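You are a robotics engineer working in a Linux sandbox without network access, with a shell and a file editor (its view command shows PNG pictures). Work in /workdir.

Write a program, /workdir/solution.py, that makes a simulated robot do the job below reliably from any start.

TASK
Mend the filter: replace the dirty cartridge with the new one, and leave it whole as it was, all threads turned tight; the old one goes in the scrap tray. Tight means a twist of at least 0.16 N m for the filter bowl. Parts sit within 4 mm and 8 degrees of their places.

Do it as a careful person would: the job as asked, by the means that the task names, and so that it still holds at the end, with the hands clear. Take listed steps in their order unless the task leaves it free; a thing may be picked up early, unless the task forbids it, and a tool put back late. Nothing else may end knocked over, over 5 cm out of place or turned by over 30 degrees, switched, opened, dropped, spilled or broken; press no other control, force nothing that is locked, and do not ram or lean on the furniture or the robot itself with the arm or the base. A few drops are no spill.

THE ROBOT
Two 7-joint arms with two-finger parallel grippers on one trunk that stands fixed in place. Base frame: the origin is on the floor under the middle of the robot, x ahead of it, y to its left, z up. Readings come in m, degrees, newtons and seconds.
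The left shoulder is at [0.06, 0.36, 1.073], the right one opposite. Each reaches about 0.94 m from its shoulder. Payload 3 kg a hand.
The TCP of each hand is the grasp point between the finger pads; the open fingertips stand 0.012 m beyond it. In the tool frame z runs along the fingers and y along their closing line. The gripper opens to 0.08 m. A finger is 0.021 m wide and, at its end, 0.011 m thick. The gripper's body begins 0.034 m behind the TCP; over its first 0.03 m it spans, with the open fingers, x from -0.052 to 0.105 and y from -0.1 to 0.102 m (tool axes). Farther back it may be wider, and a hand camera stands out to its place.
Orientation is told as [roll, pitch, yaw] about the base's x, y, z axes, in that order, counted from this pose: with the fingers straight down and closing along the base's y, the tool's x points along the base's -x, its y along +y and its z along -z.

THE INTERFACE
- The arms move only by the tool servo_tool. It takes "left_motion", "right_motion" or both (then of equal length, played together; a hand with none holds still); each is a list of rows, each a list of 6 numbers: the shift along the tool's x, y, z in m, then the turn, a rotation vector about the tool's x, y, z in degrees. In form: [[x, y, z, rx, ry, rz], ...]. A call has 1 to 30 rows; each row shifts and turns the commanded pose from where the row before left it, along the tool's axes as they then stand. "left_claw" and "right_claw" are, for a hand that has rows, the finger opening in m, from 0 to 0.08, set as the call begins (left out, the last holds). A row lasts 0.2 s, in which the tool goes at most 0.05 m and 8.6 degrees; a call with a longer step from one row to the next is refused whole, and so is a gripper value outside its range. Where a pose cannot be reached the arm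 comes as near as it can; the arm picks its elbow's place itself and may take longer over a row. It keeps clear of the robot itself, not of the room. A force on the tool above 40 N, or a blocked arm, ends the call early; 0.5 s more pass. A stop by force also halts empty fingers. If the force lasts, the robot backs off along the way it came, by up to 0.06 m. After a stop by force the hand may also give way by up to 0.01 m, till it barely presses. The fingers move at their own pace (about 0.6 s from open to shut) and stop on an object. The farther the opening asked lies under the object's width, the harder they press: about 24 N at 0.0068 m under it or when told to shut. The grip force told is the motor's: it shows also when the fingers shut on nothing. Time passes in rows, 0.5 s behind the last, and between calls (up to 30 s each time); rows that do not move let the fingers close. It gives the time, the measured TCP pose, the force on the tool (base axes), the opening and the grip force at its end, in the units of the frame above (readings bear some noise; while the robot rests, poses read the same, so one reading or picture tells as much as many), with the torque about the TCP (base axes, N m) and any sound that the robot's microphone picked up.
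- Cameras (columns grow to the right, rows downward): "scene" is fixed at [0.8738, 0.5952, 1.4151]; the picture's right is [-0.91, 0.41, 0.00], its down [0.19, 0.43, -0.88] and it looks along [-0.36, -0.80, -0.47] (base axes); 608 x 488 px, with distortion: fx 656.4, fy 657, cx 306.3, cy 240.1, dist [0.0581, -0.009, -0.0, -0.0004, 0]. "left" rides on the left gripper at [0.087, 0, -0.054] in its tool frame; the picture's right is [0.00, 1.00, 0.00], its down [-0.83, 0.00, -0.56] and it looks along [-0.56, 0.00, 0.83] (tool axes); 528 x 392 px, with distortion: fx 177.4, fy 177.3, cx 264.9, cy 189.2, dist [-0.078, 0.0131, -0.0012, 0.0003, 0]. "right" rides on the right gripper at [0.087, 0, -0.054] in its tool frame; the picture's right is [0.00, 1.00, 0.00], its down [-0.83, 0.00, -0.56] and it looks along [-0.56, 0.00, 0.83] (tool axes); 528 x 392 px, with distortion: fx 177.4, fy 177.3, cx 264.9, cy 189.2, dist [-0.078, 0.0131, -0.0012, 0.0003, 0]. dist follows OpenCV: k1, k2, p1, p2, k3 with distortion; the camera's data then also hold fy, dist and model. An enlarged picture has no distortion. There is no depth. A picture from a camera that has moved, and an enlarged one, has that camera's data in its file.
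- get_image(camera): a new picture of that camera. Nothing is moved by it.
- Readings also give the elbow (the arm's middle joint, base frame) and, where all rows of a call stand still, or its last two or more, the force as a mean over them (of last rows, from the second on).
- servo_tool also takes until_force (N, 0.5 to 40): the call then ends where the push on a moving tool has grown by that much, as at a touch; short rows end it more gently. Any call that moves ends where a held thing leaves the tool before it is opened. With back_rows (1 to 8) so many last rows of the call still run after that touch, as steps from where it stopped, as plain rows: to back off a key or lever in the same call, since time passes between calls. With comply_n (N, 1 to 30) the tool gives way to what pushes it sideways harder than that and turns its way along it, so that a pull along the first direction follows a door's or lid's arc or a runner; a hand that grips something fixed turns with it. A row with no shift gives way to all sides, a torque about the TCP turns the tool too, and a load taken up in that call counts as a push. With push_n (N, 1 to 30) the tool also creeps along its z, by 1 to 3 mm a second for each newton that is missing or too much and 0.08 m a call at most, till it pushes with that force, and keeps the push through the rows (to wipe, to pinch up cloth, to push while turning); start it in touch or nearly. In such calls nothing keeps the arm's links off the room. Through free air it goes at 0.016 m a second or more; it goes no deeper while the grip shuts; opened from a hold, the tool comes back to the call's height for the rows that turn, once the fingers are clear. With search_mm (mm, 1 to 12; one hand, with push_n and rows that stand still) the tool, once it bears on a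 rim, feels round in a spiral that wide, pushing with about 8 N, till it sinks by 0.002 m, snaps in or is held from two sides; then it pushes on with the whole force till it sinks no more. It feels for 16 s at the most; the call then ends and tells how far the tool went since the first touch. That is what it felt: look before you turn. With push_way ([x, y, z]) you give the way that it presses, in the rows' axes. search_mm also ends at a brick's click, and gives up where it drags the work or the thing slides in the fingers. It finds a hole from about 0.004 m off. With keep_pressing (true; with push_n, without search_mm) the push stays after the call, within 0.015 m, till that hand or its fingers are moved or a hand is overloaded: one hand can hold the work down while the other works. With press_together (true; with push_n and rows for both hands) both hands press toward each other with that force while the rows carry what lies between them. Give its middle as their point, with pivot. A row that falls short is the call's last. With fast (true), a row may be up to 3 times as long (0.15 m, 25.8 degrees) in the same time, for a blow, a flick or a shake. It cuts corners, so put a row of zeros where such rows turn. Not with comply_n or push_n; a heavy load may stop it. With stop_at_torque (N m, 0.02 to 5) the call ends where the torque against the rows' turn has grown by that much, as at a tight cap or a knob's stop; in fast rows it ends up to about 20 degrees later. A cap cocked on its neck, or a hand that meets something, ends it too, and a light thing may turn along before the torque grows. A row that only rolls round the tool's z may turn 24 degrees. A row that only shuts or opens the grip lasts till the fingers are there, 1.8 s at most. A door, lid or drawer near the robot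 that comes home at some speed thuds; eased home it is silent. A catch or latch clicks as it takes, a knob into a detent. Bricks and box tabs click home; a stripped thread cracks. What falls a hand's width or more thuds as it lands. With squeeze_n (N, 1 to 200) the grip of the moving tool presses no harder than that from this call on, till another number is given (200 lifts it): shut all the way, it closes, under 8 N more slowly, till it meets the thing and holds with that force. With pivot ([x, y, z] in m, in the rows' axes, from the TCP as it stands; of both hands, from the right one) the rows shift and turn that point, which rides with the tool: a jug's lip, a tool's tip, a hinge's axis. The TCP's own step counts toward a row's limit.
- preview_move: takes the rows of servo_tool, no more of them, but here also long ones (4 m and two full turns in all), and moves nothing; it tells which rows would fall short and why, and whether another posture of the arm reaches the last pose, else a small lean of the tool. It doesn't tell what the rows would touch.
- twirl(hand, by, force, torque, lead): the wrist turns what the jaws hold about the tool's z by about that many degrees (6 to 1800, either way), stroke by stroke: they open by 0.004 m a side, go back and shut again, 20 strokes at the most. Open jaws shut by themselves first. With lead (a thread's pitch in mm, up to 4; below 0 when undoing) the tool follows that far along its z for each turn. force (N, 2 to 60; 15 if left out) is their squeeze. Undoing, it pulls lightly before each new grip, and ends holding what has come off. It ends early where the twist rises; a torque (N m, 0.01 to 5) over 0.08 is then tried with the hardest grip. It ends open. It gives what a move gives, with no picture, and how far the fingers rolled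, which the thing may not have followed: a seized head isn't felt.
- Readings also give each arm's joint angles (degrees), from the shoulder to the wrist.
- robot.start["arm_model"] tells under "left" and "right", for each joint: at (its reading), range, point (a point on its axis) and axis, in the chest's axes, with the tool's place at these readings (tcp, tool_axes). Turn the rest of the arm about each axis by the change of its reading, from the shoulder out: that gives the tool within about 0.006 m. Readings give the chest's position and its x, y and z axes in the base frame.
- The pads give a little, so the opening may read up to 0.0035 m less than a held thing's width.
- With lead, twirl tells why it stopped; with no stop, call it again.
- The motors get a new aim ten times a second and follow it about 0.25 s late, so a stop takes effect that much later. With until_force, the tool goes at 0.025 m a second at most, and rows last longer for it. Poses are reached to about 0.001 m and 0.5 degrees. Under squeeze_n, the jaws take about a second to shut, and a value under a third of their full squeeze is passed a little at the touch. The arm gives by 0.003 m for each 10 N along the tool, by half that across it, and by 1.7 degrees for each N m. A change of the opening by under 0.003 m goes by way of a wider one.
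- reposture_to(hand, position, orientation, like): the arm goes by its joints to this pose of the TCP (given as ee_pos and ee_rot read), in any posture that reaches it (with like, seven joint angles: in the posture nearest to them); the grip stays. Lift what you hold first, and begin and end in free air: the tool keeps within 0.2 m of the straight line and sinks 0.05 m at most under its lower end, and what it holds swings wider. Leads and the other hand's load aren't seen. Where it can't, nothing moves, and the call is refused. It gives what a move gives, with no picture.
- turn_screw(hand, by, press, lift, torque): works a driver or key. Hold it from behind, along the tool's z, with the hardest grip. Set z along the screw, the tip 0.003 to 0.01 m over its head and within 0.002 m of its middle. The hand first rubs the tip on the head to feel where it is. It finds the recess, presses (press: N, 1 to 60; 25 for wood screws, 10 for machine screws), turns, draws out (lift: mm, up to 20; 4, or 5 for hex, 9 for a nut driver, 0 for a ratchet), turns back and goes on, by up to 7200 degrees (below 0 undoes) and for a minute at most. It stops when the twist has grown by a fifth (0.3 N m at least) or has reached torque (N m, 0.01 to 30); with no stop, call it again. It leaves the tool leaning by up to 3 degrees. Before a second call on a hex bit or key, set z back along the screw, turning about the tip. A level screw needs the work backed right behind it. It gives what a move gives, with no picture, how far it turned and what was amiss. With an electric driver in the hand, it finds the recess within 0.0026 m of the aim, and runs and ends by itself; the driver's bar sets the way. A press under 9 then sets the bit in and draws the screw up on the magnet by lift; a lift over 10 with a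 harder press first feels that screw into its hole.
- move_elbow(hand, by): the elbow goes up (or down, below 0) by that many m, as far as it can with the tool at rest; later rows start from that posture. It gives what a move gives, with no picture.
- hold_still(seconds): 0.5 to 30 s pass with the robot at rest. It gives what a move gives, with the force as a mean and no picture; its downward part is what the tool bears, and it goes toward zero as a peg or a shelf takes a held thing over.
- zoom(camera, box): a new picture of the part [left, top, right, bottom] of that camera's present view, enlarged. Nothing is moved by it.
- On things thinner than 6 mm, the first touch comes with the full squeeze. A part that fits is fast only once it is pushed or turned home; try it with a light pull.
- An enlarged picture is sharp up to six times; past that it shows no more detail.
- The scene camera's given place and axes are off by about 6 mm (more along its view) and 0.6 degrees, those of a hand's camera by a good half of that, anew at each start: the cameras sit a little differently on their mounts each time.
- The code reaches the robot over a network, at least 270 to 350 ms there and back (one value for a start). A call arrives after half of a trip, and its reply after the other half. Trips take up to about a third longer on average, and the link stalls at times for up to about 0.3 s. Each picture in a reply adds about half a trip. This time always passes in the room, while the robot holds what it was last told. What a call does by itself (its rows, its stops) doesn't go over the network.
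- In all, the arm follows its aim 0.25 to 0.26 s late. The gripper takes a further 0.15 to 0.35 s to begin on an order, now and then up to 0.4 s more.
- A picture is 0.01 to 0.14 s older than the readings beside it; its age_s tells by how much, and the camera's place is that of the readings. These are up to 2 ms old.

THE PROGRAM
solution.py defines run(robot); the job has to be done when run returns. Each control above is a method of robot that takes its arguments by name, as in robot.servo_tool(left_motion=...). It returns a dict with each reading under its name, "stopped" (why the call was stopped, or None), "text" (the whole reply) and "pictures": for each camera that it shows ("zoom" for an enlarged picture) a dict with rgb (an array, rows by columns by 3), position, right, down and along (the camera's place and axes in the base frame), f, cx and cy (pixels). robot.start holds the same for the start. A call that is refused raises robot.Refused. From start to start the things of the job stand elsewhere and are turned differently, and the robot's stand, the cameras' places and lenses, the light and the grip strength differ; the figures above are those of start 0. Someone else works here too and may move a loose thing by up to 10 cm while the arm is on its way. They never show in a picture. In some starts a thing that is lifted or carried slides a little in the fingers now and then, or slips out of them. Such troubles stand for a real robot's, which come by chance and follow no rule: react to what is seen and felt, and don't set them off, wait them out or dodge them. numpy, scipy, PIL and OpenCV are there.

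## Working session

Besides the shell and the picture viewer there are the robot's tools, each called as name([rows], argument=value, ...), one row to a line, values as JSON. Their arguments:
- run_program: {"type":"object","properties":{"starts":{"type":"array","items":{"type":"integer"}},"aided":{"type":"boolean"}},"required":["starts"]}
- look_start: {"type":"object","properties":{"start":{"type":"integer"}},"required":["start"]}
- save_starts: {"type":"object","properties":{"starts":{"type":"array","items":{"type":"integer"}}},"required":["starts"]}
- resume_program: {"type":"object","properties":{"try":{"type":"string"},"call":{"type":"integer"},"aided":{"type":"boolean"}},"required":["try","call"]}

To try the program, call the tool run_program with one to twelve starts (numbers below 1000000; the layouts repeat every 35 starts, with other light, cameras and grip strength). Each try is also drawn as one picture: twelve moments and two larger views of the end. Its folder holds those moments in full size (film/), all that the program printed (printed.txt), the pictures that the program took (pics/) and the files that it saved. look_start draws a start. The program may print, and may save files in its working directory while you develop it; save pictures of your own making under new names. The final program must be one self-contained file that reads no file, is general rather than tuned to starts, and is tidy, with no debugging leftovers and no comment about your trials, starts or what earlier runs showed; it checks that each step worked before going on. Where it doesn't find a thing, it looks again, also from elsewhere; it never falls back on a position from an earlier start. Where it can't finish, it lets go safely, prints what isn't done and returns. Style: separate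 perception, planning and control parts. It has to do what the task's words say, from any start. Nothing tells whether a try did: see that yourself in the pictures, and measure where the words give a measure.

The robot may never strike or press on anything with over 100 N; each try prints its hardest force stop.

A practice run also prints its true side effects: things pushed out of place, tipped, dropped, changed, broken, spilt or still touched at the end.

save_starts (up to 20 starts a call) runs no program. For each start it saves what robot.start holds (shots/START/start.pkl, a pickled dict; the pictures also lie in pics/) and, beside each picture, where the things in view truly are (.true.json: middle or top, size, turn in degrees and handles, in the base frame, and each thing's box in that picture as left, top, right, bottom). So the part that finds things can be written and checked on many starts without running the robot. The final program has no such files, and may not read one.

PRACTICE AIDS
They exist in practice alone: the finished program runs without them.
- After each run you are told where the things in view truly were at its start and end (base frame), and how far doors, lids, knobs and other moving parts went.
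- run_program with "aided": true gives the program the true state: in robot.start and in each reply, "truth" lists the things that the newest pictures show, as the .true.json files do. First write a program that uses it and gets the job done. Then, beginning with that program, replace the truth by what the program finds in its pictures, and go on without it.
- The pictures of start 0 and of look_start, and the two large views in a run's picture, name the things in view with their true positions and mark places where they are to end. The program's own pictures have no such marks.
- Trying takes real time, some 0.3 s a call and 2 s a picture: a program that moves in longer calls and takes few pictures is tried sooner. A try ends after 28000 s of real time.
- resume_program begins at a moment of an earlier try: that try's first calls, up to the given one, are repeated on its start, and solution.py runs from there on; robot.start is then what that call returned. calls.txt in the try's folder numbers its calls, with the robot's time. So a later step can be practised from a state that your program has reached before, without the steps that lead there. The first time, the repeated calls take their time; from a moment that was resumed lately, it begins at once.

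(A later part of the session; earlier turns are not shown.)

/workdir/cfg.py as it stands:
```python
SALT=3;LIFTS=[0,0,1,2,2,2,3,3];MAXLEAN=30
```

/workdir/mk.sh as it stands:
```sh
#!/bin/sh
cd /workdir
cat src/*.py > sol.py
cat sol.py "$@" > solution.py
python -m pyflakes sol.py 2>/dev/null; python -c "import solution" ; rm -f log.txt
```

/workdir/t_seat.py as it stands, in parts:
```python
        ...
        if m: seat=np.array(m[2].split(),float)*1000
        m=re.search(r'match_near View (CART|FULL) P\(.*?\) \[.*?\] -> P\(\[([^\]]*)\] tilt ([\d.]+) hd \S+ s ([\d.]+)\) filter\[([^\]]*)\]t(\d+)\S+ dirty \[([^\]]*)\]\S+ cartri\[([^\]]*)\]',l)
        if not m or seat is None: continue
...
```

```bash
cd /workdir; grep -B14 -A40 "didn't close" runs/030_start116/log.txt | grep -v "find_tray\|pleats" | sed 's/match_near View//; s/  */ /g' | cut -c1-230; grep ">> " runs/030_start116/log.txt | cut -c1-150
```

```text
[112 215] CART P([690.8 32.8 942.9] tilt 0.3 hd 80 s 0.99) [0.006 0.006 0.016] -> P([690.7 32.8 953. ] tilt 0.3 hd 77 s 0.99) filter[739 168 880]t0y-85 dirty [530 -21 876]t0y-135 cartri[690 34 952]t1y-161 
[116 222] settle H([690. 35.1 938.9] yaw -45 lean [-0.7 -0.7]) -> None H([690.8 35.6 939. ] yaw -45 lean [-0.7 -0.9]) op 0.0298
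[117 222] CART P([690.9 35. 924.5] tilt 0.1 hd -165 s 0.99) [0.006 0.006 0.016] -> P([690.9 35.1 934.4] tilt 0.2 hd 126 s 0.99) filter[739 168 880]t0y-85 dirty [530 -21 876]t0y-135 cartri[691 35 934]t1y-161 
[118 229] feel [H([690.8 35.6 903. ] yaw -45 lean [-0.7 -0.9])] 7 0.0020 -> True H([690.7 35.2 915.3] yaw -45 lean [-0.7 -0.9]) op 0.0298
[119 229] CART P([690.8 34.7 900.7] tilt 0.2 hd 126 s 0.99) [0.006 0.006 0.016] -> P([690.8 34.7 910.7] tilt 0.2 hd -88 s 0.98) filter[739 168 880]t0y-85 dirty [530 -21 876]t0y-135 cartri[691 35 910]t1y-161 
[119 229] lower_onto_filter -> 0.0003 
[123 235] CART P([690.1 34.5 910.4] tilt 0.0 hd 0 s 0.00) [0.012 0.012 0.012] -> P([690.9 35. 910.5] tilt 0.5 hd -44 s 0.98) filter[739 168 880]t0y-85 dirty [530 -21 876]t0y-135 cartri[691 35 910]t0y-161 
[123 235] >> put_on_bowl filter[739 168 880]t0y-85 dirty [530 -21 876]t0y-135 cartri[691 35 910]t0y-161
[124 235] choose [..1112] -> O(0.0 H([738. 168. 885.] yaw 0 lean [0. 0.]) 0.070) 
[126 241] BOWL P([738. 168. 880.] tilt 0.4 hd -16 s 0.71) [0.016 0.016 0.016] -> P([738.7 166.9 880.5] tilt 0.3 hd -24 s 0.74) filter[739 168 880]t0y-85 dirty [530 -21 876]t0y-135 cartri[691 35 910]t0y-161 
[130 247] settle H([738.7 166.9 964.6] yaw 0 lean [0. 0.]) -> None H([738.3 167.4 964.4] yaw 0 lean [ 0.2 -0.4]) op 0.0696
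[131 252] feel [H([738.7 166.9 920.5] yaw 0 lean [0. 0.]),H([738.7 166.9 885.5] yaw 0 lean [0. 0.])] -> False H([739. 166.1 885.1] yaw -0 lean [ 0.1 -0. ]) op 0.0696
[132 252] BOWL P([738.7 166.9 880.5] tilt 0.3 hd -24 s 0.74) [0.008 0.008 0.008] -> None filter[783 231 880]t0y-87 dirty [530 -21 876]t0y-135 cartri[691 35 910]t0y-161 
[133 253] settle H([738.7 166.9 885.5] yaw 0 lean [0. 0.]) -> None H([738.5 167.4 885.5] yaw 0 lean [ 0.1 -0. ]) op 0.0696
[134 255] PRINT Setback: the fingers didn't close on the part.
[134 255] >> make_safe filter[783 231 880]t0y-87 dirty [530 -21 876]t0y-135 cartri[691 35 910]t0y-161
[137 258] >> review [bowl,dirty cartridge,new cartridge] filter[783 231 880]t0y-87 dirty [530 -21 876]t0y-135 cartri[691 35 910]t0y-161
[140 260] BOWL P([738.7 166.9 880.5] tilt 0.3 hd -24 s 0.74) [0.014 0.014 0.014] -> None filter[783 231 880]t0y-87 dirty [530 -21 876]t0y-135 cartri[691 35 910]t0y-161 
[141 260] CART P([529.9 -20.9 876.6] tilt 0.1 hd -69 s 0.99) [0.014 0.014 0.014] -> P([529.3 -21.2 876.1] tilt 0.2 hd 89 s 0.99) filter[783 231 880]t0y-87 dirty [530 -21 876]t0y-135 cartri[691 35 910]t0y-161 
[142 260] CART P([690.9 35. 910.5] tilt 0.5 hd -44 s 0.98) [0.014 0.014 0.014] -> P([690.7 35.1 909.2] tilt 0.5 hd -24 s 0.92) filter[783 231 880]t0y-87 dirty [530 -21 876]t0y-135 cartri[691 35 910]t0y-161 
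[145 260] BOWL P([513.1 -10.5 880.4] tilt 0.0 hd 0 s 0.34) [0.006 0.006 0.006] -> None filter[783 231 880]t0y-87 dirty [530 -21 876]t0y-135 cartri[691 35 910]t0y-161 
[146 260] BOWL P([513.1 16.5 880.4] tilt 0.0 hd 0 s 0.34) [0.006 0.006 0.006] -> None filter[783 231 880]t0y-87 dirty [530 -21 876]t0y-135 cartri[691 35 910]t0y-161 
[147 260] BOWL P([513.1 -13.5 880.4] tilt 0.0 hd 0 s 0.32) [0.006 0.006 0.006] -> None filter[783 231 880]t0y-87 dirty [530 -21 876]t0y-135 cartri[691 35 910]t0y-161 
[148 260] BOWL P([717.1 412.5 880.4] tilt 0.0 hd 0 s 0.32) [0.006 0.006 0.006] -> None filter[783 231 880]t0y-87 dirty [530 -21 876]t0y-135 cartri[691 35 910]t0y-161 
[149 260] BOWL P([537.1 -25.5 880.4] tilt 0.0 hd 0 s 0.28) [0.006 0.006 0.006] -> None filter[783 231 880]t0y-87 dirty [530 -21 876]t0y-135 cartri[691 35 910]t0y-161 
[150 260] BOWL P([510.1 16.5 880.4] tilt 180.0 hd -90 s 0.59) [0.006 0.006 0.006] -> None filter[783 231 880]t0y-87 dirty [530 -21 876]t0y-135 cartri[691 35 910]t0y-161 
[151 260] BOWL P([510.1 16.5 880.4] tilt 180.0 hd -90 s 0.58) [0.006 0.006 0.006] -> None filter[783 231 880]t0y-87 dirty [530 -21 876]t0y-135 cartri[691 35 910]t0y-161 
[152 260] BOWL P([537.1 -37.5 876.4] tilt 90.0 hd -105 s 0.52) [0.006 0.006 0.006] -> None filter[783 231 880]t0y-87 dirty [530 -21 876]t0y-135 cartri[691 35 910]t0y-161 
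[153 260] BOWL P([648.1 241.5 876.4] tilt 90.0 hd -30 s 0.45) [0.006 0.006 0.006] -> None filter[783 231 880]t0y-87 dirty [530 -21 876]t0y-135 cartri[691 35 910]t0y-161 
[154 260] BOWL P([594.1 238.5 876.4] tilt 90.0 hd 135 s 0.44) [0.006 0.006 0.006] -> None filter[783 231 880]t0y-87 dirty [530 -21 876]t0y-135 cartri[691 35 910]t0y-161 
[155 260] BOWL P([706.1 390.5 898. ] tilt 22.0 hd 90 s 0.55) [0.006 0.006 0.006] -> P([707.6 396.4 893.2] tilt 21.4 hd 93 s 0.61) filter[783 231 880]t0y-87 dirty [530 -21 876]t0y-135 cartri[691 35 910]t0y-161 
[156 260] BOWL P([630.1 218.5 900. ] tilt 45.0 hd -150 s 0.51) [0.006 0.006 0.006] -> None filter[783 231 880]t0y-87 dirty [530 -21 876]t0y-135 cartri[691 35 910]t0y-161 
[157 260] BOWL P([534.1 -29.5 898. ] tilt 158.0 hd -30 s 0.50) [0.006 0.006 0.006] -> None filter[783 231 880]t0y-87 dirty [530 -21 876]t0y-135 cartri[691 35 910]t0y-161 
[158 260] BOWL P([534.1 -33.5 895.8] tilt 112.0 hd 60 s 0.48) [0.006 0.006 0.006] -> None filter[783 231 880]t0y-87 dirty [530 -21 876]t0y-135 cartri[691 35 910]t0y-161 
[159 260] BOWL P([534.1 -33.5 895.8] tilt 68.0 hd -120 s 0.47) [0.006 0.006 0.006] -> None filter[783 231 880]t0y-87 dirty [530 -21 876]t0y-135 cartri[691 35 910]t0y-161 
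[159 260] search bowl -> None 
[162 329] BOWL P([738.7 166.9 880.5] tilt 0.3 hd -24 s 0.74) [0.014 0.014 0.014] -> None filter[783 231 880]t0y-87 dirty [530 -21 876]t0y-135 cartri[691 35 910]t0y-161 
[165 329] BOWL P([783.1 232.5 880.4] tilt 0.0 hd 0 s 0.47) [0.006 0.006 0.006] -> P([784.1 232.4 880.4] tilt 0.2 hd 85 s 0.70) filter[783 231 880]t0y-87 dirty [530 -21 876]t0y-135 cartri[691 35 910]t0y-161 
[166 329] FULL P([681.1 28.5 911.4] tilt 0.0 hd 0 s 0.35) [0.006 0.006 0.006] -> None filter[783 231 880]t0y-87 dirty [530 -21 876]t0y-135 cartri[691 35 910]t0y-161 
[167 329] FULL P([681.1 28.5 911.4] tilt 0.0 hd 0 s 0.35) [0.006 0.006 0.006] -> None filter[783 231 880]t0y-87 dirty [530 -21 876]t0y-135 cartri[691 35 910]t0y-161 
[168 329] BOWL P([552.1 -22.5 880.4] tilt 0.0 hd 0 s 0.29) [0.006 0.006 0.006] -> None filter[783 231 880]t0y-87 dirty [530 -21 876]t0y-135 cartri[691 35 910]t0y-161 
[169 329] BOWL P([543.1 -31.5 876.4] tilt 90.0 hd 150 s 0.48) [0.006 0.006 0.006] -> None filter[783 231 880]t0y-87 dirty [530 -21 876]t0y-135 cartri[691 35 910]t0y-161 
[170 329] BOWL P([546.1 -31.5 876.4] tilt 90.0 hd -30 s 0.46) [0.006 0.006 0.006] -> None filter[783 231 880]t0y-87 dirty [530 -21 876]t0y-135 cartri[691 35 910]t0y-161 
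[171 329] BOWL P([507.1 -16.5 876.4] tilt 90.0 hd 165 s 0.44) [0.006 0.006 0.006] -> None filter[783 231 880]t0y-87 dirty [530 -21 876]t0y-135 cartri[691 35 910]t0y-161 
[172 329] BOWL P([519.1 -13.5 876.4] tilt 90.0 hd -30 s 0.43) [0.006 0.006 0.006] -> None filter[783 231 880]t0y-87 dirty [530 -21 876]t0y-135 cartri[691 35 910]t0y-161 
[173 329] BOWL P([675.1 10.5 876.4] tilt 90.0 hd -135 s 0.38) [0.006 0.006 0.006] -> None filter[783 231 880]t0y-87 dirty [530 -21 876]t0y-135 cartri[691 35 910]t0y-161 
[174 329] FULL P([682.1 46.5 898. ] tilt 158.0 hd -60 s 0.59) [0.006 0.006 0.006] -> None filter[783 231 880]t0y-87 dirty [530 -21 876]t0y-135 cartri[691 35 910]t0y-161 
[175 329] FULL P([682.1 46.5 898. ] tilt 158.0 hd -60 s 0.58) [0.006 0.006 0.006] -> None filter[783 231 880]t0y-87 dirty [530 -21 876]t0y-135 cartri[691 35 910]t0y-161 
[176 329] BOWL P([550.1 -9.5 900. ] tilt 135.0 hd -150 s 0.49) [0.006 0.006 0.006] -> None filter[783 231 880]t0y-87 dirty [530 -21 876]t0y-135 cartri[691 35 910]t0y-161 
[177 329] BOWL P([546.1 -9.5 900. ] tilt 45.0 hd 30 s 0.44) [0.006 0.006 0.006] -> None filter[783 231 880]t0y-87 dirty [530 -21 876]t0y-135 cartri[691 35 910]t0y-161 
[178 329] BOWL P([774.1 226.5 895.8] tilt 112.0 hd 30 s 0.40) [0.006 0.006 0.006] -> None filter[783 231 880]t0y-87 dirty [530 -21 876]t0y-135 cartri[691 35 910]t0y-161 
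[178 329] search bowl -> None 
[181 402] BOWL P([738.7 166.9 880.5] tilt 0.3 hd -24 s 0.74) [0.014 0.014 0.014] -> None filter[783 231 880]t0y-87 dirty [530 -21 876]t0y-135 cartri[691 35 910]t0y-161 
[184 402] BOWL P([786.1 229.5 880.4] tilt 0.0 hd 0 s 0.59) [0.006 0.006 0.006] -> P([784.3 230.9 880.1] tilt 0.5 hd 113 s 0.95) filter[783 231 880]t0y-87 dirty [530 -21 876]t0y-135 cartri[691 35 910]t0y-161 
[7 13] >> calibrate  filter[690  35 910]t0y-90 dirty [690  35 910]t0y-90 cartri[550 120 872]t0y-161
[18 38] >> review [new cartridge] filter[690  35 910]t0y-90 dirty [690  35 910]t0y-90 cartri[550 120 872]t0y-161
[25 56] >> take_off_bowl  filter[690  35 910]t0y-90 dirty [690  35 910]t0y-90 cartri[550 120 872]t0y-161
[62 136] >> put_aside  filter[688  34 983]t1y-70 dirty [690  35 910]t0y-90 cartri[550 120 872]t0y-161
[70 150] >> scrap_old  filter[739 168 880]t0y-85 dirty [690  35 910]t0y-90 cartri[550 120 872]t0y-161
[94 185] >> seat_new  filter[739 168 880]t0y-85 dirty [530 -21 876]t0y-135 cartri[550 120 872]t0y-161
[123 235] >> put_on_bowl  filter[739 168 880]t0y-85 dirty [530 -21 876]t0y-135 cartri[691  35 910]t0y-161
[134 255] >> make_safe  filter[783 231 880]t0y-87 dirty [530 -21 876]t0y-135 cartri[691  35 910]t0y-161
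[137 258] >> review [bowl,dirty cartridge,new cartridge] filter[783 231 880]t0y-87 dirty [530 -21 876]t0y-135 cartri[691  35 910]t0y-161
[184 402] >> put_on_bowl  filter[783 231 880]t0y-87 dirty [530 -21 876]t0y-135 cartri[691  35 910]t0y-161
[222 462] >> tighten_bowl  filter[690  35 914]t0y-88 dirty [530 -21 876]t0y-135 cartri[691  35 910]t0y-161
[270 564] >> review [bowl,dirty cartridge,new cartridge] filter[690  35 910]t0y-85 dirty [530 -21 876]t0y-135 cartri[691  35 910]t0y-161
```

```bash
cd /workdir && grep -B3 -A24 "doesn't show" runs/030_start108/log.txt | grep -v "find_tray\|pleats" | sed 's/match_near View//; s/  */ /g' | cut -c1-230; grep ">> " runs/030_start108/log.txt | cut -c1-150
```

```text
[120 230] >> put_on_bowl filter[718 133 880]t0y-71 dirty [477 7 876]t0y-80 cartri[640 34 910]t0y-177
[121 230] choose [..1113] -> O(0.0 H([717.5 133.2 884.8] yaw 30 lean [0. 0.]) 0.070) 
[123 234] BOWL P([717.5 133.2 879.8] tilt 0.4 hd 53 s 0.89) [0.016 0.016 0.016] -> None filter[751 57 880]t0y-70 dirty [477 7 876]t0y-80 cartri[640 34 910]t0y-177 
[123 234] PRINT Setback: the bowl doesn't show where it was.
[123 234] >> make_safe filter[751 57 880]t0y-70 dirty [477 7 876]t0y-80 cartri[640 34 910]t0y-177
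[124 236] >> review [bowl,dirty cartridge,new cartridge] filter[751 57 880]t0y-70 dirty [477 7 876]t0y-80 cartri[640 34 910]t0y-177
[127 238] CART P([476.7 7.1 875.8] tilt 0.2 hd 61 s 1.00) [0.014 0.014 0.014] -> P([475.9 6.4 875.4] tilt 0.3 hd 105 s 1.00) filter[751 57 880]t0y-70 dirty [477 7 876]t0y-80 cartri[640 34 910]t0y-177 
[128 238] CART P([639.9 34. 909.2] tilt 0.3 hd 46 s 0.94) [0.014 0.014 0.014] -> P([639.6 34.1 909.3] tilt 0.3 hd 18 s 0.92) filter[751 57 880]t0y-70 dirty [477 7 876]t0y-80 cartri[640 34 910]t0y-177 
[131 238] BOWL P([664.1 409.4 879.9] tilt 0.0 hd 0 s 0.30) [0.006 0.006 0.006] -> None filter[751 57 880]t0y-70 dirty [477 7 876]t0y-80 cartri[640 34 910]t0y-177 
[132 238] BOWL P([484.1 4.4 879.9] tilt 0.0 hd 0 s 0.29) [0.006 0.006 0.006] -> None filter[751 57 880]t0y-70 dirty [477 7 876]t0y-80 cartri[640 34 910]t0y-177 
[133 238] BOWL P([451.1 1.4 879.9] tilt 0.0 hd 0 s 0.28) [0.006 0.006 0.006] -> None filter[751 57 880]t0y-70 dirty [477 7 876]t0y-80 cartri[640 34 910]t0y-177 
[134 238] BOWL P([595.1 235.4 879.9] tilt 0.0 hd 0 s 0.27) [0.006 0.006 0.006] -> None filter[751 57 880]t0y-70 dirty [477 7 876]t0y-80 cartri[640 34 910]t0y-177 
[135 238] BOWL P([490.1 25.4 875.9] tilt 90.0 hd 75 s 0.50) [0.006 0.006 0.006] -> None filter[751 57 880]t0y-70 dirty [477 7 876]t0y-80 cartri[640 34 910]t0y-177 
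[136 238] BOWL P([490.1 25.4 875.9] tilt 90.0 hd 75 s 0.46) [0.006 0.006 0.006] -> None filter[751 57 880]t0y-70 dirty [477 7 876]t0y-80 cartri[640 34 910]t0y-177 
[137 238] BOWL P([457.1 -13.6 875.9] tilt 90.0 hd 180 s 0.46) [0.006 0.006 0.006] -> None filter[751 57 880]t0y-70 dirty [477 7 876]t0y-80 cartri[640 34 910]t0y-177 
[138 238] BOWL P([595.1 241.4 875.9] tilt 90.0 hd -30 s 0.45) [0.006 0.006 0.006] -> None filter[751 57 880]t0y-70 dirty [477 7 876]t0y-80 cartri[640 34 910]t0y-177 
[139 238] BOWL P([487.1 -7.6 875.9] tilt 90.0 hd -90 s 0.43) [0.006 0.006 0.006] -> None filter[751 57 880]t0y-70 dirty [477 7 876]t0y-80 cartri[640 34 910]t0y-177 
[140 238] BOWL P([656.1 386.4 897.4] tilt 22.0 hd 90 s 0.54) [0.006 0.006 0.006] -> P([654.7 391.7 892.7] tilt 23.1 hd 92 s 0.60) filter[751 57 880]t0y-70 dirty [477 7 876]t0y-80 cartri[640 34 910]t0y-177 
[141 238] BOWL P([484.1 6.4 897.4] tilt 158.0 hd 30 s 0.51) [0.006 0.006 0.006] -> None filter[751 57 880]t0y-70 dirty [477 7 876]t0y-80 cartri[640 34 910]t0y-177 
[142 238] BOWL P([607.1 19.4 939.5] tilt 135.0 hd -0 s 0.49) [0.006 0.006 0.006] -> None filter[751 57 880]t0y-70 dirty [477 7 876]t0y-80 cartri[640 34 910]t0y-177 
[143 238] BOWL P([607.1 19.4 939.5] tilt 135.0 hd -0 s 0.49) [0.006 0.006 0.006] -> None filter[751 57 880]t0y-70 dirty [477 7 876]t0y-80 cartri[640 34 910]t0y-177 
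[144 238] BOWL P([484.1 -5.6 885.9] tilt 90.0 hd -90 s 0.48) [0.006 0.006 0.006] -> None filter[751 57 880]t0y-70 dirty [477 7 876]t0y-80 cartri[640 34 910]t0y-177 
[144 238] search bowl -> None 
[149 312] BOWL P([748.1 58.4 879.9] tilt 0.0 hd 0 s 0.79) [0.006 0.006 0.006] -> P([750.7 57.1 878.9] tilt 0.4 hd 3 s 0.83) filter[751 57 880]t0y-70 dirty [477 7 876]t0y-80 cartri[640 34 910]t0y-177 
[149 312] search bowl -> P([750.7 57.1 878.9] tilt 0.4 hd 3 s 0.83) 
[149 312] >> put_on_bowl filter[751 57 880]t0y-70 dirty [477 7 876]t0y-80 cartri[640 34 910]t0y-177
[150 312] choose [..1114] -> O(0.0 H([750.7 57.1 883.9] yaw -105 lean [0. 0.]) 0.070) 
[7 12] >> calibrate  filter[640  35 910]t0y-90 dirty [640  35 910]t0y-90 cartri[602 -36 872]t0y-176
[18 38] >> review [new cartridge] filter[640  35 910]t0y-90 dirty [640  35 910]t0y-90 cartri[602 -36 872]t0y-176
[25 56] >> take_off_bowl  filter[640  35 910]t0y-90 dirty [640  35 910]t0y-90 cartri[602 -36 872]t0y-176
[61 136] >> put_aside  filter[641  33 983]t1y-71 dirty [640  35 910]t0y-90 cartri[602 -36 872]t0y-176
[69 150] >> scrap_old  filter[718 133 880]t0y-71 dirty [640  35 910]t0y-90 cartri[602 -36 872]t0y-176
[93 185] >> seat_new  filter[718 133 880]t0y-71 dirty [477   7 876]t0y-80 cartri[602 -36 872]t0y-176
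[120 230] >> put_on_bowl  filter[718 133 880]t0y-71 dirty [477   7 876]t0y-80 cartri[640  34 910]t0y-177
[123 234] >> make_safe  filter[751  57 880]t0y-70 dirty [477   7 876]t0y-80 cartri[640  34 910]t0y-177
[124 236] >> review [bowl,dirty cartridge,new cartridge] filter[751  57 880]t0y-70 dirty [477   7 876]t0y-80 cartri[640  34 910]t0y-177
[149 312] >> put_on_bowl  filter[751  57 880]t0y-70 dirty [477   7 876]t0y-80 cartri[640  34 910]t0y-177
[186 368] >> tighten_bowl  filter[640  35 914]t0y-64 dirty [477   7 876]t0y-80 cartri[640  34 910]t0y-177
[231 465] >> review [bowl,dirty cartridge,new cartridge] filter[640  35 910]t0y-57 dirty [477   7 876]t0y-80 cartri[640  34 910]t0y-177
```

```bash
cd /workdir && echo 'SALT=4;LIFTS=[0,0,1,1,2,2,2,3,3];MAXLEAN=22' > cfg.py && ./mk.sh dbg.py cfg.py drop.py
```

```text
(no output)
```

run_program(starts=[117,118,119,120,121,122,123,124,125,126,127,128], aided=true)

```text
start 117: the program ran to its end; ended at 528 s after 214 calls; force stops 0; side effects: none; picture: runs/031_start117/film.png
truly, at the start (base frame, m): cartridge middle [0.761, 0.141, 0.872], turned -180.0 degrees; filter bowl middle [0.69, 0.035, 0.91], turned -90.0 degrees; dirty cartridge middle [0.69, 0.035, 0.91], turned -90.0 degrees; scrap top [0.526, 0.065, 0.854], turned -73.0 degrees; blue t-shirt middle [0.583, 0.319, 0.876]; scrap tray middle [0.526, 0.065, 0.861], turned -73.0 degrees; cup pallet middle [0.8, 0.495, 0.875], turned -90.0 degrees
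truly, at the end (base frame, m): cartridge middle [0.761, 0.141, 0.872], turned -180.0 degrees; filter bowl middle [0.69, 0.035, 0.91], turned -90.0 degrees; dirty cartridge middle [0.69, 0.035, 0.91], turned -90.0 degrees; scrap top [0.526, 0.065, 0.854], turned -73.0 degrees; scrap tray middle [0.526, 0.065, 0.861], turned -73.0 degrees; blue t-shirt middle [0.583, 0.319, 0.876]
Setback: the hand met something on its way down.
Setback: the hand met something on its way down.
Setback: the hand met something on its way down.
Setback: the hand met something on its way down.
Setback: the hand met something on its way down.
Setback: the hand met something on its way down.
Setback: the hand met something on its way down.
Setback: the hand met something on its way down.
Setback: the hand met something on its way down.
Setback: the hand met something on its way down.
Setback: the hand met something on its way down.
Setback: the hand met something on its way down.
Setback: the hand met something on its way down.
Stopped: the job isn't getting anywhere.
Not done: dirty cartridge into the scrap tray.

start 118: the program ran to its end; ended at 580 s after 274 calls; force stops 0; side effects: none; picture: runs/031_start118/film.png
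truly, at the start (base frame, m): cartridge middle [0.578, -0.105, 0.872], turned 150.0 degrees; filter bowl middle [0.64, -0.015, 0.91], turned -90.0 degrees; dirty cartridge middle [0.64, -0.015, 0.91], turned -90.0 degrees; scrap top [0.52, 0.059, 0.854], turned -13.0 degrees; blue t-shirt middle [0.532, 0.269, 0.876]; cup pallet middle [0.75, 0.445, 0.875], turned -90.0 degrees; scrap tray middle [0.52, 0.059, 0.861], turned -13.0 degrees
truly, at the end (base frame, m): cartridge middle [0.64, -0.015, 0.91], turned -68.0 degrees; filter bowl middle [0.64, -0.015, 0.91], turned -64.0 degrees; dirty cartridge middle [0.518, 0.056, 0.876], turned -135.0 degrees; scrap top [0.52, 0.059, 0.854], turned -13.0 degrees; scrap tray middle [0.52, 0.059, 0.861], turned -13.0 degrees; blue t-shirt middle [0.532, 0.269, 0.876]
Setback: the new cartridge doesn't show where it was.
Setback: dropped on purpose.
Setback: the new cartridge doesn't show where it was.
The filter is mended.

start 119: the program ran to its end; ended at 671 s after 331 calls; force stops 0; side effects: none; picture: runs/031_start119/film.png
truly, at the start (base frame, m): cartridge middle [0.673, 0.092, 0.872], turned -53.0 degrees; filter bowl middle [0.64, -0.015, 0.91], turned -90.0 degrees; dirty cartridge middle [0.64, -0.015, 0.91], turned -90.0 degrees; scrap top [0.512, 0.046, 0.854], turned -93.0 degrees; blue t-shirt middle [0.532, 0.269, 0.876]; scrap tray middle [0.512, 0.046, 0.861], turned -93.0 degrees; cup pallet middle [0.75, 0.445, 0.875], turned -90.0 degrees
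truly, at the end (base frame, m): cartridge middle [0.641, -0.016, 0.91], turned -53.0 degrees; filter bowl middle [0.64, -0.015, 0.91], turned -143.0 degrees; dirty cartridge middle [0.51, 0.045, 0.876], turned -105.0 degrees; scrap top [0.512, 0.046, 0.854], turned -93.0 degrees; scrap tray middle [0.512, 0.046, 0.861], turned -93.0 degrees; blue t-shirt middle [0.532, 0.269, 0.876]
Setback: dropped on purpose.
The filter is mended.

start 120: the program ran to its end; ended at 454 s after 230 calls; force stops 0; side effects: none; picture: runs/031_start120/film.png
truly, at the start (base frame, m): cartridge middle [0.716, 0.071, 0.872], turned -25.0 degrees; filter bowl middle [0.79, -0.065, 0.91], turned -90.0 degrees; dirty cartridge middle [0.79, -0.065, 0.91], turned -90.0 degrees; scrap top [0.631, -0.109, 0.854], turned -103.0 degrees; scrap tray middle [0.631, -0.109, 0.861], turned -103.0 degrees; blue t-shirt middle [0.682, 0.219, 0.876]
truly, at the end (base frame, m): cartridge middle [0.791, -0.065, 0.91], turned -84.0 degrees; filter bowl middle [0.79, -0.065, 0.91], turned 123.0 degrees; dirty cartridge middle [0.632, -0.108, 0.876], turned -76.0 degrees; scrap top [0.631, -0.109, 0.854], turned -103.0 degrees; scrap tray middle [0.631, -0.109, 0.861], turned -103.0 degrees; blue t-shirt middle [0.682, 0.219, 0.876]
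Setback: dropped on purpose.
The filter is mended.

start 121: the program ran to its end; ended at 481 s after 236 calls; force stops 0; side effects: none; picture: runs/031_start121/film.png
truly, at the start (base frame, m): cartridge middle [0.829, 0.1, 0.872], turned -154.0 degrees; filter bowl middle [0.74, 0.035, 0.91], turned -90.0 degrees; dirty cartridge middle [0.74, 0.035, 0.91], turned -90.0 degrees; scrap top [0.601, 0.018, 0.854], turned -96.0 degrees; blue t-shirt middle [0.633, 0.319, 0.876]; scrap tray middle [0.601, 0.018, 0.861], turned -96.0 degrees; cup pallet middle [0.85, 0.495, 0.875], turned -90.0 degrees
truly, at the end (base frame, m): cartridge middle [0.74, 0.034, 0.91], turned -153.0 degrees; filter bowl middle [0.74, 0.035, 0.91], turned -21.0 degrees; dirty cartridge middle [0.6, 0.018, 0.869], turned -121.0 degrees; scrap top [0.601, 0.018, 0.854], turned -96.0 degrees; scrap tray middle [0.601, 0.018, 0.861], turned -96.0 degrees; blue t-shirt middle [0.633, 0.319, 0.876]
Setback: dropped on purpose.
The filter is mended.

start 122: the program ran to its end; ended at 427 s after 215 calls; force stops 0; side effects: none; picture: runs/031_start122/film.png
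truly, at the start (base frame, m): cartridge middle [0.537, 0.019, 0.872], turned 42.0 degrees; filter bowl middle [0.64, -0.115, 0.91], turned -90.0 degrees; dirty cartridge middle [0.64, -0.115, 0.91], turned -90.0 degrees; scrap top [0.505, -0.13, 0.854], turned -138.0 degrees; blue t-shirt middle [0.532, 0.169, 0.876]; cup pallet middle [0.75, 0.345, 0.875], turned -90.0 degrees; scrap tray middle [0.505, -0.13, 0.861], turned -138.0 degrees
truly, at the end (base frame, m): cartridge middle [0.64, -0.114, 0.91], turned 61.0 degrees; filter bowl middle [0.64, -0.115, 0.91], turned -41.0 degrees; dirty cartridge middle [0.504, -0.131, 0.876], turned -88.0 degrees; scrap top [0.505, -0.13, 0.854], turned -138.0 degrees; scrap tray middle [0.505, -0.13, 0.861], turned -138.0 degrees; blue t-shirt middle [0.532, 0.169, 0.876]
Setback: dropped on purpose.
The filter is mended.

start 123: the program ran to its end; ended at 584 s after 301 calls; force stops 0; side effects: none; picture: runs/031_start123/film.png
truly, at the start (base frame, m): cartridge middle [0.648, -0.167, 0.872], turned -112.0 degrees; filter bowl middle [0.74, -0.065, 0.91], turned -90.0 degrees; dirty cartridge middle [0.74, -0.065, 0.91], turned -90.0 degrees; scrap top [0.611, -0.044, 0.854], turned 103.0 degrees; blue t-shirt middle [0.632, 0.219, 0.876]; scrap tray middle [0.611, -0.044, 0.861], turned 103.0 degrees; cup pallet middle [0.85, 0.395, 0.875], turned -90.0 degrees
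truly, at the end (base frame, m): cartridge middle [0.74, -0.066, 0.91], turned 130.0 degrees; filter bowl middle [0.74, -0.065, 0.91], turned -92.0 degrees; dirty cartridge middle [0.61, -0.041, 0.876], turned -89.0 degrees; scrap top [0.609, -0.038, 0.854], turned 104.0 degrees; scrap tray middle [0.609, -0.038, 0.861], turned 104.0 degrees; blue t-shirt middle [0.633, 0.219, 0.875]
Setback: dropped on purpose.
Setback: the hand met something on its way down.
Setback: the hand met something on its way down.
The filter is mended.

start 124: the program ran to its end; ended at 585 s after 272 calls; force stops 0; side effects: none; picture: runs/031_start124/film.png
truly, at the start (base frame, m): cartridge middle [0.711, 0.089, 0.872], turned -59.0 degrees; filter bowl middle [0.69, -0.015, 0.91], turned -90.0 degrees; dirty cartridge middle [0.69, -0.015, 0.91], turned -90.0 degrees; scrap top [0.542, 0.02, 0.854], turned -19.0 degrees; blue t-shirt middle [0.582, 0.269, 0.876]; scrap tray middle [0.542, 0.02, 0.861], turned -19.0 degrees; cup pallet middle [0.8, 0.445, 0.875], turned -90.0 degrees
truly, at the end (base frame, m): cartridge middle [0.691, -0.015, 0.91], turned 23.0 degrees; filter bowl middle [0.69, -0.015, 0.91], turned -53.0 degrees; dirty cartridge middle [0.542, 0.02, 0.876], turned -91.0 degrees; scrap top [0.542, 0.02, 0.854], turned -19.0 degrees; scrap tray middle [0.542, 0.02, 0.861], turned -19.0 degrees; blue t-shirt middle [0.582, 0.269, 0.876]
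Setback: dropped on purpose.
The filter is mended.

start 125: the program ran to its end; ended at 442 s after 213 calls; force stops 0; side effects: none; picture: runs/031_start125/film.png
truly, at the start (base frame, m): cartridge middle [0.606, 0.176, 0.872], turned 178.0 degrees; filter bowl middle [0.74, 0.035, 0.91], turned -90.0 degrees; dirty cartridge middle [0.74, 0.035, 0.91], turned -90.0 degrees; scrap top [0.632, -0.011, 0.854], turned -59.0 degrees; blue t-shirt middle [0.633, 0.319, 0.876]; scrap tray middle [0.632, -0.011, 0.861], turned -59.0 degrees
truly, at the end (base frame, m): cartridge middle [0.741, 0.034, 0.91], turned 178.0 degrees; filter bowl middle [0.74, 0.035, 0.91], turned -100.0 degrees; dirty cartridge middle [0.63, -0.012, 0.876], turned -156.0 degrees; scrap top [0.632, -0.011, 0.854], turned -59.0 degrees; scrap tray middle [0.632, -0.011, 0.861], turned -59.0 degrees; blue t-shirt middle [0.633, 0.319, 0.876]
Setback: dropped on purpose.
The filter is mended.

start 126: the program ran to its end; ended at 560 s after 266 calls; force stops 0; side effects: none; picture: runs/031_start126/film.png
truly, at the start (base frame, m): cartridge middle [0.659, 0.105, 0.872], turned -25.0 degrees; filter bowl middle [0.74, -0.015, 0.91], turned -90.0 degrees; dirty cartridge middle [0.74, -0.015, 0.91], turned -90.0 degrees; scrap top [0.602, -0.055, 0.854], turned -25.0 degrees; blue t-shirt middle [0.632, 0.269, 0.876]; scrap tray middle [0.602, -0.055, 0.861], turned -25.0 degrees
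truly, at the end (base frame, m): cartridge middle [0.739, -0.016, 0.91], turned -6.0 degrees; filter bowl middle [0.74, -0.015, 0.91], turned -17.0 degrees; dirty cartridge middle [0.6, -0.054, 0.876], turned -91.0 degrees; scrap top [0.602, -0.055, 0.854], turned -25.0 degrees; scrap tray middle [0.602, -0.055, 0.861], turned -25.0 degrees; blue t-shirt middle [0.633, 0.269, 0.875]
Setback: the new cartridge doesn't show where it was.
Setback: dropped on purpose.
The filter is mended.

start 127: the program ran to its end; ended at 470 s after 241 calls; force stops 0; side effects: none; picture: runs/031_start127/film.png
truly, at the start (base frame, m): cartridge middle [0.624, 0.109, 0.872], turned -149.0 degrees; filter bowl middle [0.69, 0.035, 0.91], turned -90.0 degrees; dirty cartridge middle [0.69, 0.035, 0.91], turned -90.0 degrees; scrap top [0.541, -0.024, 0.854], turned -86.0 degrees; blue t-shirt middle [0.583, 0.319, 0.876]; scrap tray middle [0.541, -0.024, 0.861], turned -86.0 degrees; cup pallet middle [0.8, 0.495, 0.875], turned -90.0 degrees
truly, at the end (base frame, m): cartridge middle [0.691, 0.034, 0.91], turned -149.0 degrees; filter bowl middle [0.69, 0.035, 0.91], turned -80.0 degrees; dirty cartridge middle [0.541, -0.022, 0.869], turned 63.0 degrees; scrap top [0.541, -0.024, 0.854], turned -86.0 degrees; scrap tray middle [0.541, -0.024, 0.861], turned -86.0 degrees; blue t-shirt middle [0.583, 0.319, 0.876]
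Setback: dropped on purpose.
Setback: the bowl doesn't show where it was.
The filter is mended.

start 128: the program ran to its end; ended at 550 s after 272 calls; force stops 0; side effects: none; picture: runs/031_start128/film.png
truly, at the start (base frame, m): cartridge middle [0.647, 0.129, 0.872], turned -32.0 degrees; filter bowl middle [0.69, -0.015, 0.91], turned -90.0 degrees; dirty cartridge middle [0.69, -0.015, 0.91], turned -90.0 degrees; scrap top [0.563, -0.018, 0.854], turned -57.0 degrees; blue t-shirt middle [0.582, 0.269, 0.876]; scrap tray middle [0.563, -0.018, 0.861], turned -57.0 degrees; cup pallet middle [0.8, 0.445, 0.875], turned -90.0 degrees
truly, at the end (base frame, m): cartridge middle [0.69, -0.015, 0.91], turned -27.0 degrees; filter bowl middle [0.69, -0.015, 0.91], turned 36.0 degrees; dirty cartridge middle [0.561, -0.019, 0.876], turned -90.0 degrees; scrap top [0.563, -0.018, 0.854], turned -57.0 degrees; scrap tray middle [0.563, -0.018, 0.861], turned -57.0 degrees; blue t-shirt middle [0.582, 0.269, 0.876]
Setback: dropped on purpose.
Setback: the part slipped out of the fingers.
The filter is mended.
```

```bash
cd /workdir; head -60 runs/031_start117/log.txt | grep -v "find_tray" | sed 's/match_near View//; s/  */ /g' | cut -c1-260; tail -12 runs/031_start117/log.txt | sed 's/match_near View//; s/  */ /g' | cut -c1-260
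```

```text
[3 0] FILT P([678. 24. 873.] tilt 0.0 hd 0 s 0.71) [0.006 0.006 0.006] -> P([689.1 27.3 904.9] tilt 0.4 hd 100 s 0.83) filter[690 35 910]t0y-90 dirty [690 35 910]t0y-90 cartri[761 141 872]t0y-180 
[5 0] CART P([761.1 132.3 866.9] tilt 0.0 hd 0 s 0.88) [0.006 0.006 0.006] -> P([760.3 133.7 865.5] tilt 0.6 hd 97 s 1.00) filter[690 35 910]t0y-90 dirty [690 35 910]t0y-90 cartri[761 141 872]t0y-180 
[5 0] pleats_are_brown View P([760.3 133.7 865.5] tilt 0.6 hd 97 s 1.00) -> None 
[6 0] CART P([677.1 219.3 866.9] tilt 0.0 hd 0 s 0.39) [0.006 0.006 0.006] -> None filter[690 35 910]t0y-90 dirty [690 35 910]t0y-90 cartri[761 141 872]t0y-180 
[7 0] CART P([671.1 84.3 860.3] tilt 90.0 hd -15 s 0.64) [0.006 0.006 0.006] -> None filter[690 35 910]t0y-90 dirty [690 35 910]t0y-90 cartri[761 141 872]t0y-180 
[8 0] CART P([728.1 147.3 860.3] tilt 90.0 hd -30 s 0.59) [0.006 0.006 0.006] -> None filter[690 35 910]t0y-90 dirty [690 35 910]t0y-90 cartri[761 141 872]t0y-180 
[9 0] CART P([743.1 132.3 860.3] tilt 90.0 hd -0 s 0.58) [0.006 0.006 0.006] -> None filter[690 35 910]t0y-90 dirty [690 35 910]t0y-90 cartri[761 141 872]t0y-180 
[10 0] CART P([665.1 27.3 888.3] tilt 90.0 hd -30 s 0.58) [0.006 0.006 0.006] -> None filter[690 35 910]t0y-90 dirty [690 35 910]t0y-90 cartri[761 141 872]t0y-180 
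[11 0] CART P([757.1 131.3 881.1] tilt 22.0 hd -0 s 0.91) [0.006 0.006 0.006] -> P([756.2 134.2 869.5] tilt 14.7 hd -6 s 1.00) filter[690 35 910]t0y-90 dirty [690 35 910]t0y-90 cartri[761 141 872]t0y-180 
[11 0] pleats_are_brown View P([756.2 134.2 869.5] tilt 14.7 hd -6 s 1.00) -> None 
[12 0] CART P([761.1 147.3 881.4] tilt 45.0 hd -90 s 0.77) [0.006 0.006 0.006] -> None filter[690 35 910]t0y-90 dirty [690 35 910]t0y-90 cartri[761 141 872]t0y-180 
[13 0] CART P([761.1 119.3 881.4] tilt 45.0 hd 90 s 0.72) [0.006 0.006 0.006] -> None filter[690 35 910]t0y-90 dirty [690 35 910]t0y-90 cartri[761 141 872]t0y-180 
[13 0] search new cartridge -> None 
[15 60] >> calibrate filter[690 35 910]t0y-90 dirty [690 35 910]t0y-90 cartri[761 141 872]t0y-180
[18 65] FILT P([689.1 27.3 904.9] tilt 0.0 hd 0 s 0.83) [0.022 0.022 0.022] -> P([686.5 31.9 911.7] tilt 0.3 hd -113 s 0.79) filter[690 35 910]t0y-90 dirty [690 35 910]t0y-90 cartri[761 141 872]t0y-180 
[18 65] camera_shift [[ 0. 0. -0.],[0.6865 0.0319 0.9117],0.0000]
[20 70] FILT P([686.5 31.9 911.7] tilt 0.0 hd 0 s 0.00) [0.014 0.014 0.014] -> P([686. 35.3 910.3] tilt 0.6 hd -42 s 0.85) filter[690 35 910]t0y-90 dirty [690 35 910]t0y-90 cartri[761 141 872]t0y-180 
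[20 70] camera_shift [[-0.0037 0.0008 0.0008],[0.6895 0.0343 0.9112],0.0001]
[22 76] FILT P([689.5 34.3 911.2] tilt 0.0 hd 0 s 0.00) [0.014 0.014 0.014] -> P([687.9 38.3 912. ] tilt 0.4 hd -163 s 0.86) filter[690 35 910]t0y-90 dirty [690 35 910]t0y-90 cartri[761 141 872]t0y-180 
[22 76] camera_shift [[-0.0041 0.0009 0.0003],[0.6898 0.0345 0.9118],0.0002]
[24 82] FILT P([689.8 34.5 911.8] tilt 0.0 hd 0 s 0.00) [0.014 0.014 0.014] -> P([689.9 39.4 911.3] tilt 0.1 hd -160 s 0.79) filter[690 35 910]t0y-90 dirty [690 35 910]t0y-90 cartri[761 141 872]t0y-180 
[24 82] camera_shift [[-0.0039 0.0013 0.0016],[0.69 0.0348 0.9105],0.0004]
[26 87] FILT P([690. 34.8 910.5] tilt 0.0 hd 0 s 0.00) [0.014 0.014 0.014] -> P([693.3 37.1 912.1] tilt 0.2 hd 107 s 0.86) filter[690 35 910]t0y-90 dirty [690 35 910]t0y-90 cartri[761 141 872]t0y-180 
[26 87] camera_shift [[-0.0039 0.0013 0.0016],[0.69 0.0348 0.9105],0.0003]
[26 87] >> review [new cartridge] filter[690 35 910]t0y-90 dirty [690 35 910]t0y-90 cartri[761 141 872]t0y-180
[31 94] CART P([693. 34.8 906.5] tilt 0.0 hd 0 s 0.65) [0.006 0.006 0.006] -> P([689.6 35.4 910.6] tilt 0.3 hd -40 s 0.92) filter[690 35 910]t0y-90 dirty [690 35 910]t0y-90 cartri[761 141 872]t0y-180 
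[31 94] pleats_are_brown View P([689.6 35.4 910.6] tilt 0.3 hd -40 s 0.92) -> False 
[31 94] search new cartridge -> P([689.6 35.4 910.6] tilt 0.3 hd -40 s 0.92) 
[35 106] >> scrap_old filter[690 35 910]t0y-90 dirty [690 35 910]t0y-90 cartri[761 141 872]t0y-180
[36 106] choose [..1962] -> O(2.8 H([690. 34.8 922.5] yaw -180 lean [0. 0.]) 0.049) 
[38 117] CART P([690. 34.8 910.5] tilt 0.0 hd 0 s 0.00) [0.016 0.016 0.016] -> P([690.1 34.7 910.7] tilt 0.1 hd 157 s 0.94) filter[690 35 910]t0y-90 dirty [690 35 910]t0y-90 cartri[761 141 872]t0y-180 
[40 122] settle H([690.1 34.7 973.3] yaw -180 lean [0. 0.]) -> None H([690.4 35. 973.2] yaw -180 lean [-0.3 0. ]) op 0.0489
[41 125] feel [H([690.1 34.7 957.7] yaw -180 lean [0. 0.]),H([690.1 34.7 922.7] yaw -180 lean [0. 0.])] -> True H([690.3 34.7 949.3] yaw -180 lean [0.2 0.1]) op 0.0489
[41 125] PRINT Setback: the hand met something on its way down.
[41 125] >> make_safe filter[690 35 910]t0y-90 dirty [690 35 910]t0y-90 cartri[761 141 872]t0y-180
[44 128] >> review [bowl,dirty cartridge,new cartridge] filter[690 35 910]t0y-90 dirty [690 35 910]t0y-90 cartri[761 141 872]t0y-180
[47 133] FULL P([690. 34.8 910.5] tilt 0.0 hd 0 s 0.00) [0.014 0.014 0.014] -> P([688.9 35.2 911.8] tilt 0.4 hd -155 s 0.93) filter[690 35 910]t0y-90 dirty [690 35 910]t0y-90 cartri[761 141 872]t0y-180 
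[48 133] CART P([690.1 34.7 910.7] tilt 0.1 hd 157 s 0.94) [0.014 0.014 0.014] -> P([690. 35.2 910.2] tilt 0.3 hd -57 s 0.90) filter[690 35 910]t0y-90 dirty [690 35 910]t0y-90 cartri[761 141 872]t0y-180 
[49 133] CART P([689.6 35.4 910.6] tilt 0.3 hd -40 s 0.92) [0.014 0.014 0.014] -> P([690.1 35.2 910.1] tilt 0.3 hd -51 s 0.90) filter[690 35 910]t0y-90 dirty [690 35 910]t0y-90 cartri[761 141 872]t0y-180 
[49 133] >> scrap_old filter[690 35 910]t0y-90 dirty [690 35 910]t0y-90 cartri[761 141 872]t0y-180
[50 133] choose [..1962] -> O(0.0 H([690. 35.2 915.2] yaw -90 lean [0. 0.]) 0.049) 
[52 149] CART P([690. 35.2 910.2] tilt 0.3 hd -57 s 0.90) [0.016 0.016 0.016] -> P([690.2 34.8 910.4] tilt 0.1 hd -118 s 0.73) filter[690 35 910]t0y-90 dirty [690 35 910]t0y-90 cartri[761 141 872]t0y-180 
[53 152] settle H([690.2 34.8 972.6] yaw -90 lean [0. 0.]) -> None H([689.7 34.8 972.4] yaw -90 lean [ 0.3 -0.2]) op 0.0491
[54 154] feel [H([690.2 34.8 950.4] yaw -90 lean [0. 0.]),H([690.2 34.8 915.4] yaw -90 lean [0. 0.])] -> True H([691.2 35. 952. ] yaw -90 lean [-0.3 0.3]) op 0.0491
[54 154] PRINT Setback: the hand met something on its way down.
[54 154] >> make_safe filter[690 35 910]t0y-90 dirty [690 35 910]t0y-90 cartri[761 141 872]t0y-180
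[57 157] >> review [bowl,dirty cartridge,new cartridge] filter[690 35 910]t0y-90 dirty [690 35 910]t0y-90 cartri[761 141 872]t0y-180
[60 161] FULL P([688.9 35.2 911.8] tilt 0.4 hd -155 s 0.93) [0.014 0.014 0.014] -> P([688.9 35.4 911.2] tilt 0.9 hd -164 s 0.97) filter[690 35 910]t0y-90 dirty [690 35 910]t0y-90 cartri[761 141 872]t0y-180 
[61 161] CART P([690.2 34.8 910.4] tilt 0.1 hd -118 s 0.73) [0.014 0.014 0.014] -> P([689.9 35.4 909.9] tilt 0.2 hd -45 s 0.89) filter[690 35 910]t0y-90 dirty [690 35 910]t0y-90 cartri[761 141 872]t0y-180 
[62 161] CART P([690.1 35.2 910.1] tilt 0.3 hd -51 s 0.90) [0.014 0.014 0.014] -> P([690. 35.4 909.8] tilt 0.3 hd -40 s 0.90) filter[690 35 910]t0y-90 dirty [690 35 910]t0y-90 cartri[761 141 872]t0y-180 
[62 161] >> scrap_old filter[690 35 910]t0y-90 dirty [690 35 910]t0y-90 cartri[761 141 872]t0y-180
[63 161] choose [..1962] -> O(0.0 H([689.9 35.4 914.9] yaw 45 lean [0. 0.]) 0.049) 
[65 177] CART P([689.9 35.4 909.9] tilt 0.2 hd -45 s 0.89) [0.016 0.016 0.016] -> P([690.2 34.6 911.1] tilt 0.3 hd -29 s 0.89) filter[690 35 910]t0y-90 dirty [690 35 910]t0y-90 cartri[761 141 872]t0y-180 
[69 184] settle H([690.2 34.6 974.1] yaw 45 lean [0. 0.]) -> None H([690.7 35.2 974.6] yaw 45 lean [ 0.1 -0.1]) op 0.0488
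[70 186] feel [H([690.2 34.6 951.1] yaw 45 lean [0. 0.]),H([690.2 34.6 916.1] yaw 45 lean [0. 0.])] -> True H([690.3 34.6 952.2] yaw 45 lean [-0.1 0.4]) op 0.0487
[70 186] PRINT Setback: the hand met something on its way down.
[70 186] >> make_safe filter[690 35 910]t0y-90 dirty [690 35 910]t0y-90 cartri[761 141 872]t0y-180
[206 496] CART P([689.7 35.1 910.6] tilt 0.3 hd 29 s 0.91) [0.014 0.014 0.014] -> P([690.6 35.9 909.5] tilt 0.6 hd -79 s 0.91) filter[690 35 910]t0y-90 dirty [690 35 910]t0y-90 cartri[761 141 872]t0y-180 
[206 496] >> scrap_old filter[690 35 910]t0y-90 dirty [690 35 910]t0y-90 cartri[761 141 872]t0y-180
[207 496] choose [..1962] -> O(2.4 H([689.5 33.9 917.9] yaw 60 lean [ 27.7 -16. ]) 0.049) 
[209 517] CART P([690.5 35.8 909.5] tilt 0.3 hd -59 s 0.93) [0.016 0.016 0.016] -> P([690.4 34.9 909.9] tilt 0.3 hd 46 s 0.82) filter[690 35 910]t0y-90 dirty [690 35 910]t0y-90 cartri[761 141 872]t0y-180 
[210 521] settle H([680. 17. 982.] yaw 60 lean [ 27.7 -16. ]) -> None H([680.3 17.3 981.9] yaw 60 lean [ 27.6 -16. ]) op 0.049
[211 524] feel [H([680. 17. 948.] yaw 60 lean [ 27.7 -16. ]),H([689.3 33.1 918.3] yaw 60 lean [ 27.7 -16. ])] -> True H([682.7 21.5 940. ] yaw 60 lean [ 27.5 -15.9]) op 0.0497
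[211 524] PRINT Setback: the hand met something on its way down.
[211 524] PRINT Stopped: the job isn't getting anywhere.
[211 524] >> make_safe filter[690 35 910]t0y-90 dirty [690 35 910]t0y-90 cartri[761 141 872]t0y-180
[214 528] PRINT Not done: dirty cartridge into the scrap tray.
[214 528] END filter[690 35 910]t0y-90 dirty [690 35 910]t0y-90 cartri[761 141 872]t0y-180
[214 528] hose 90.0
```

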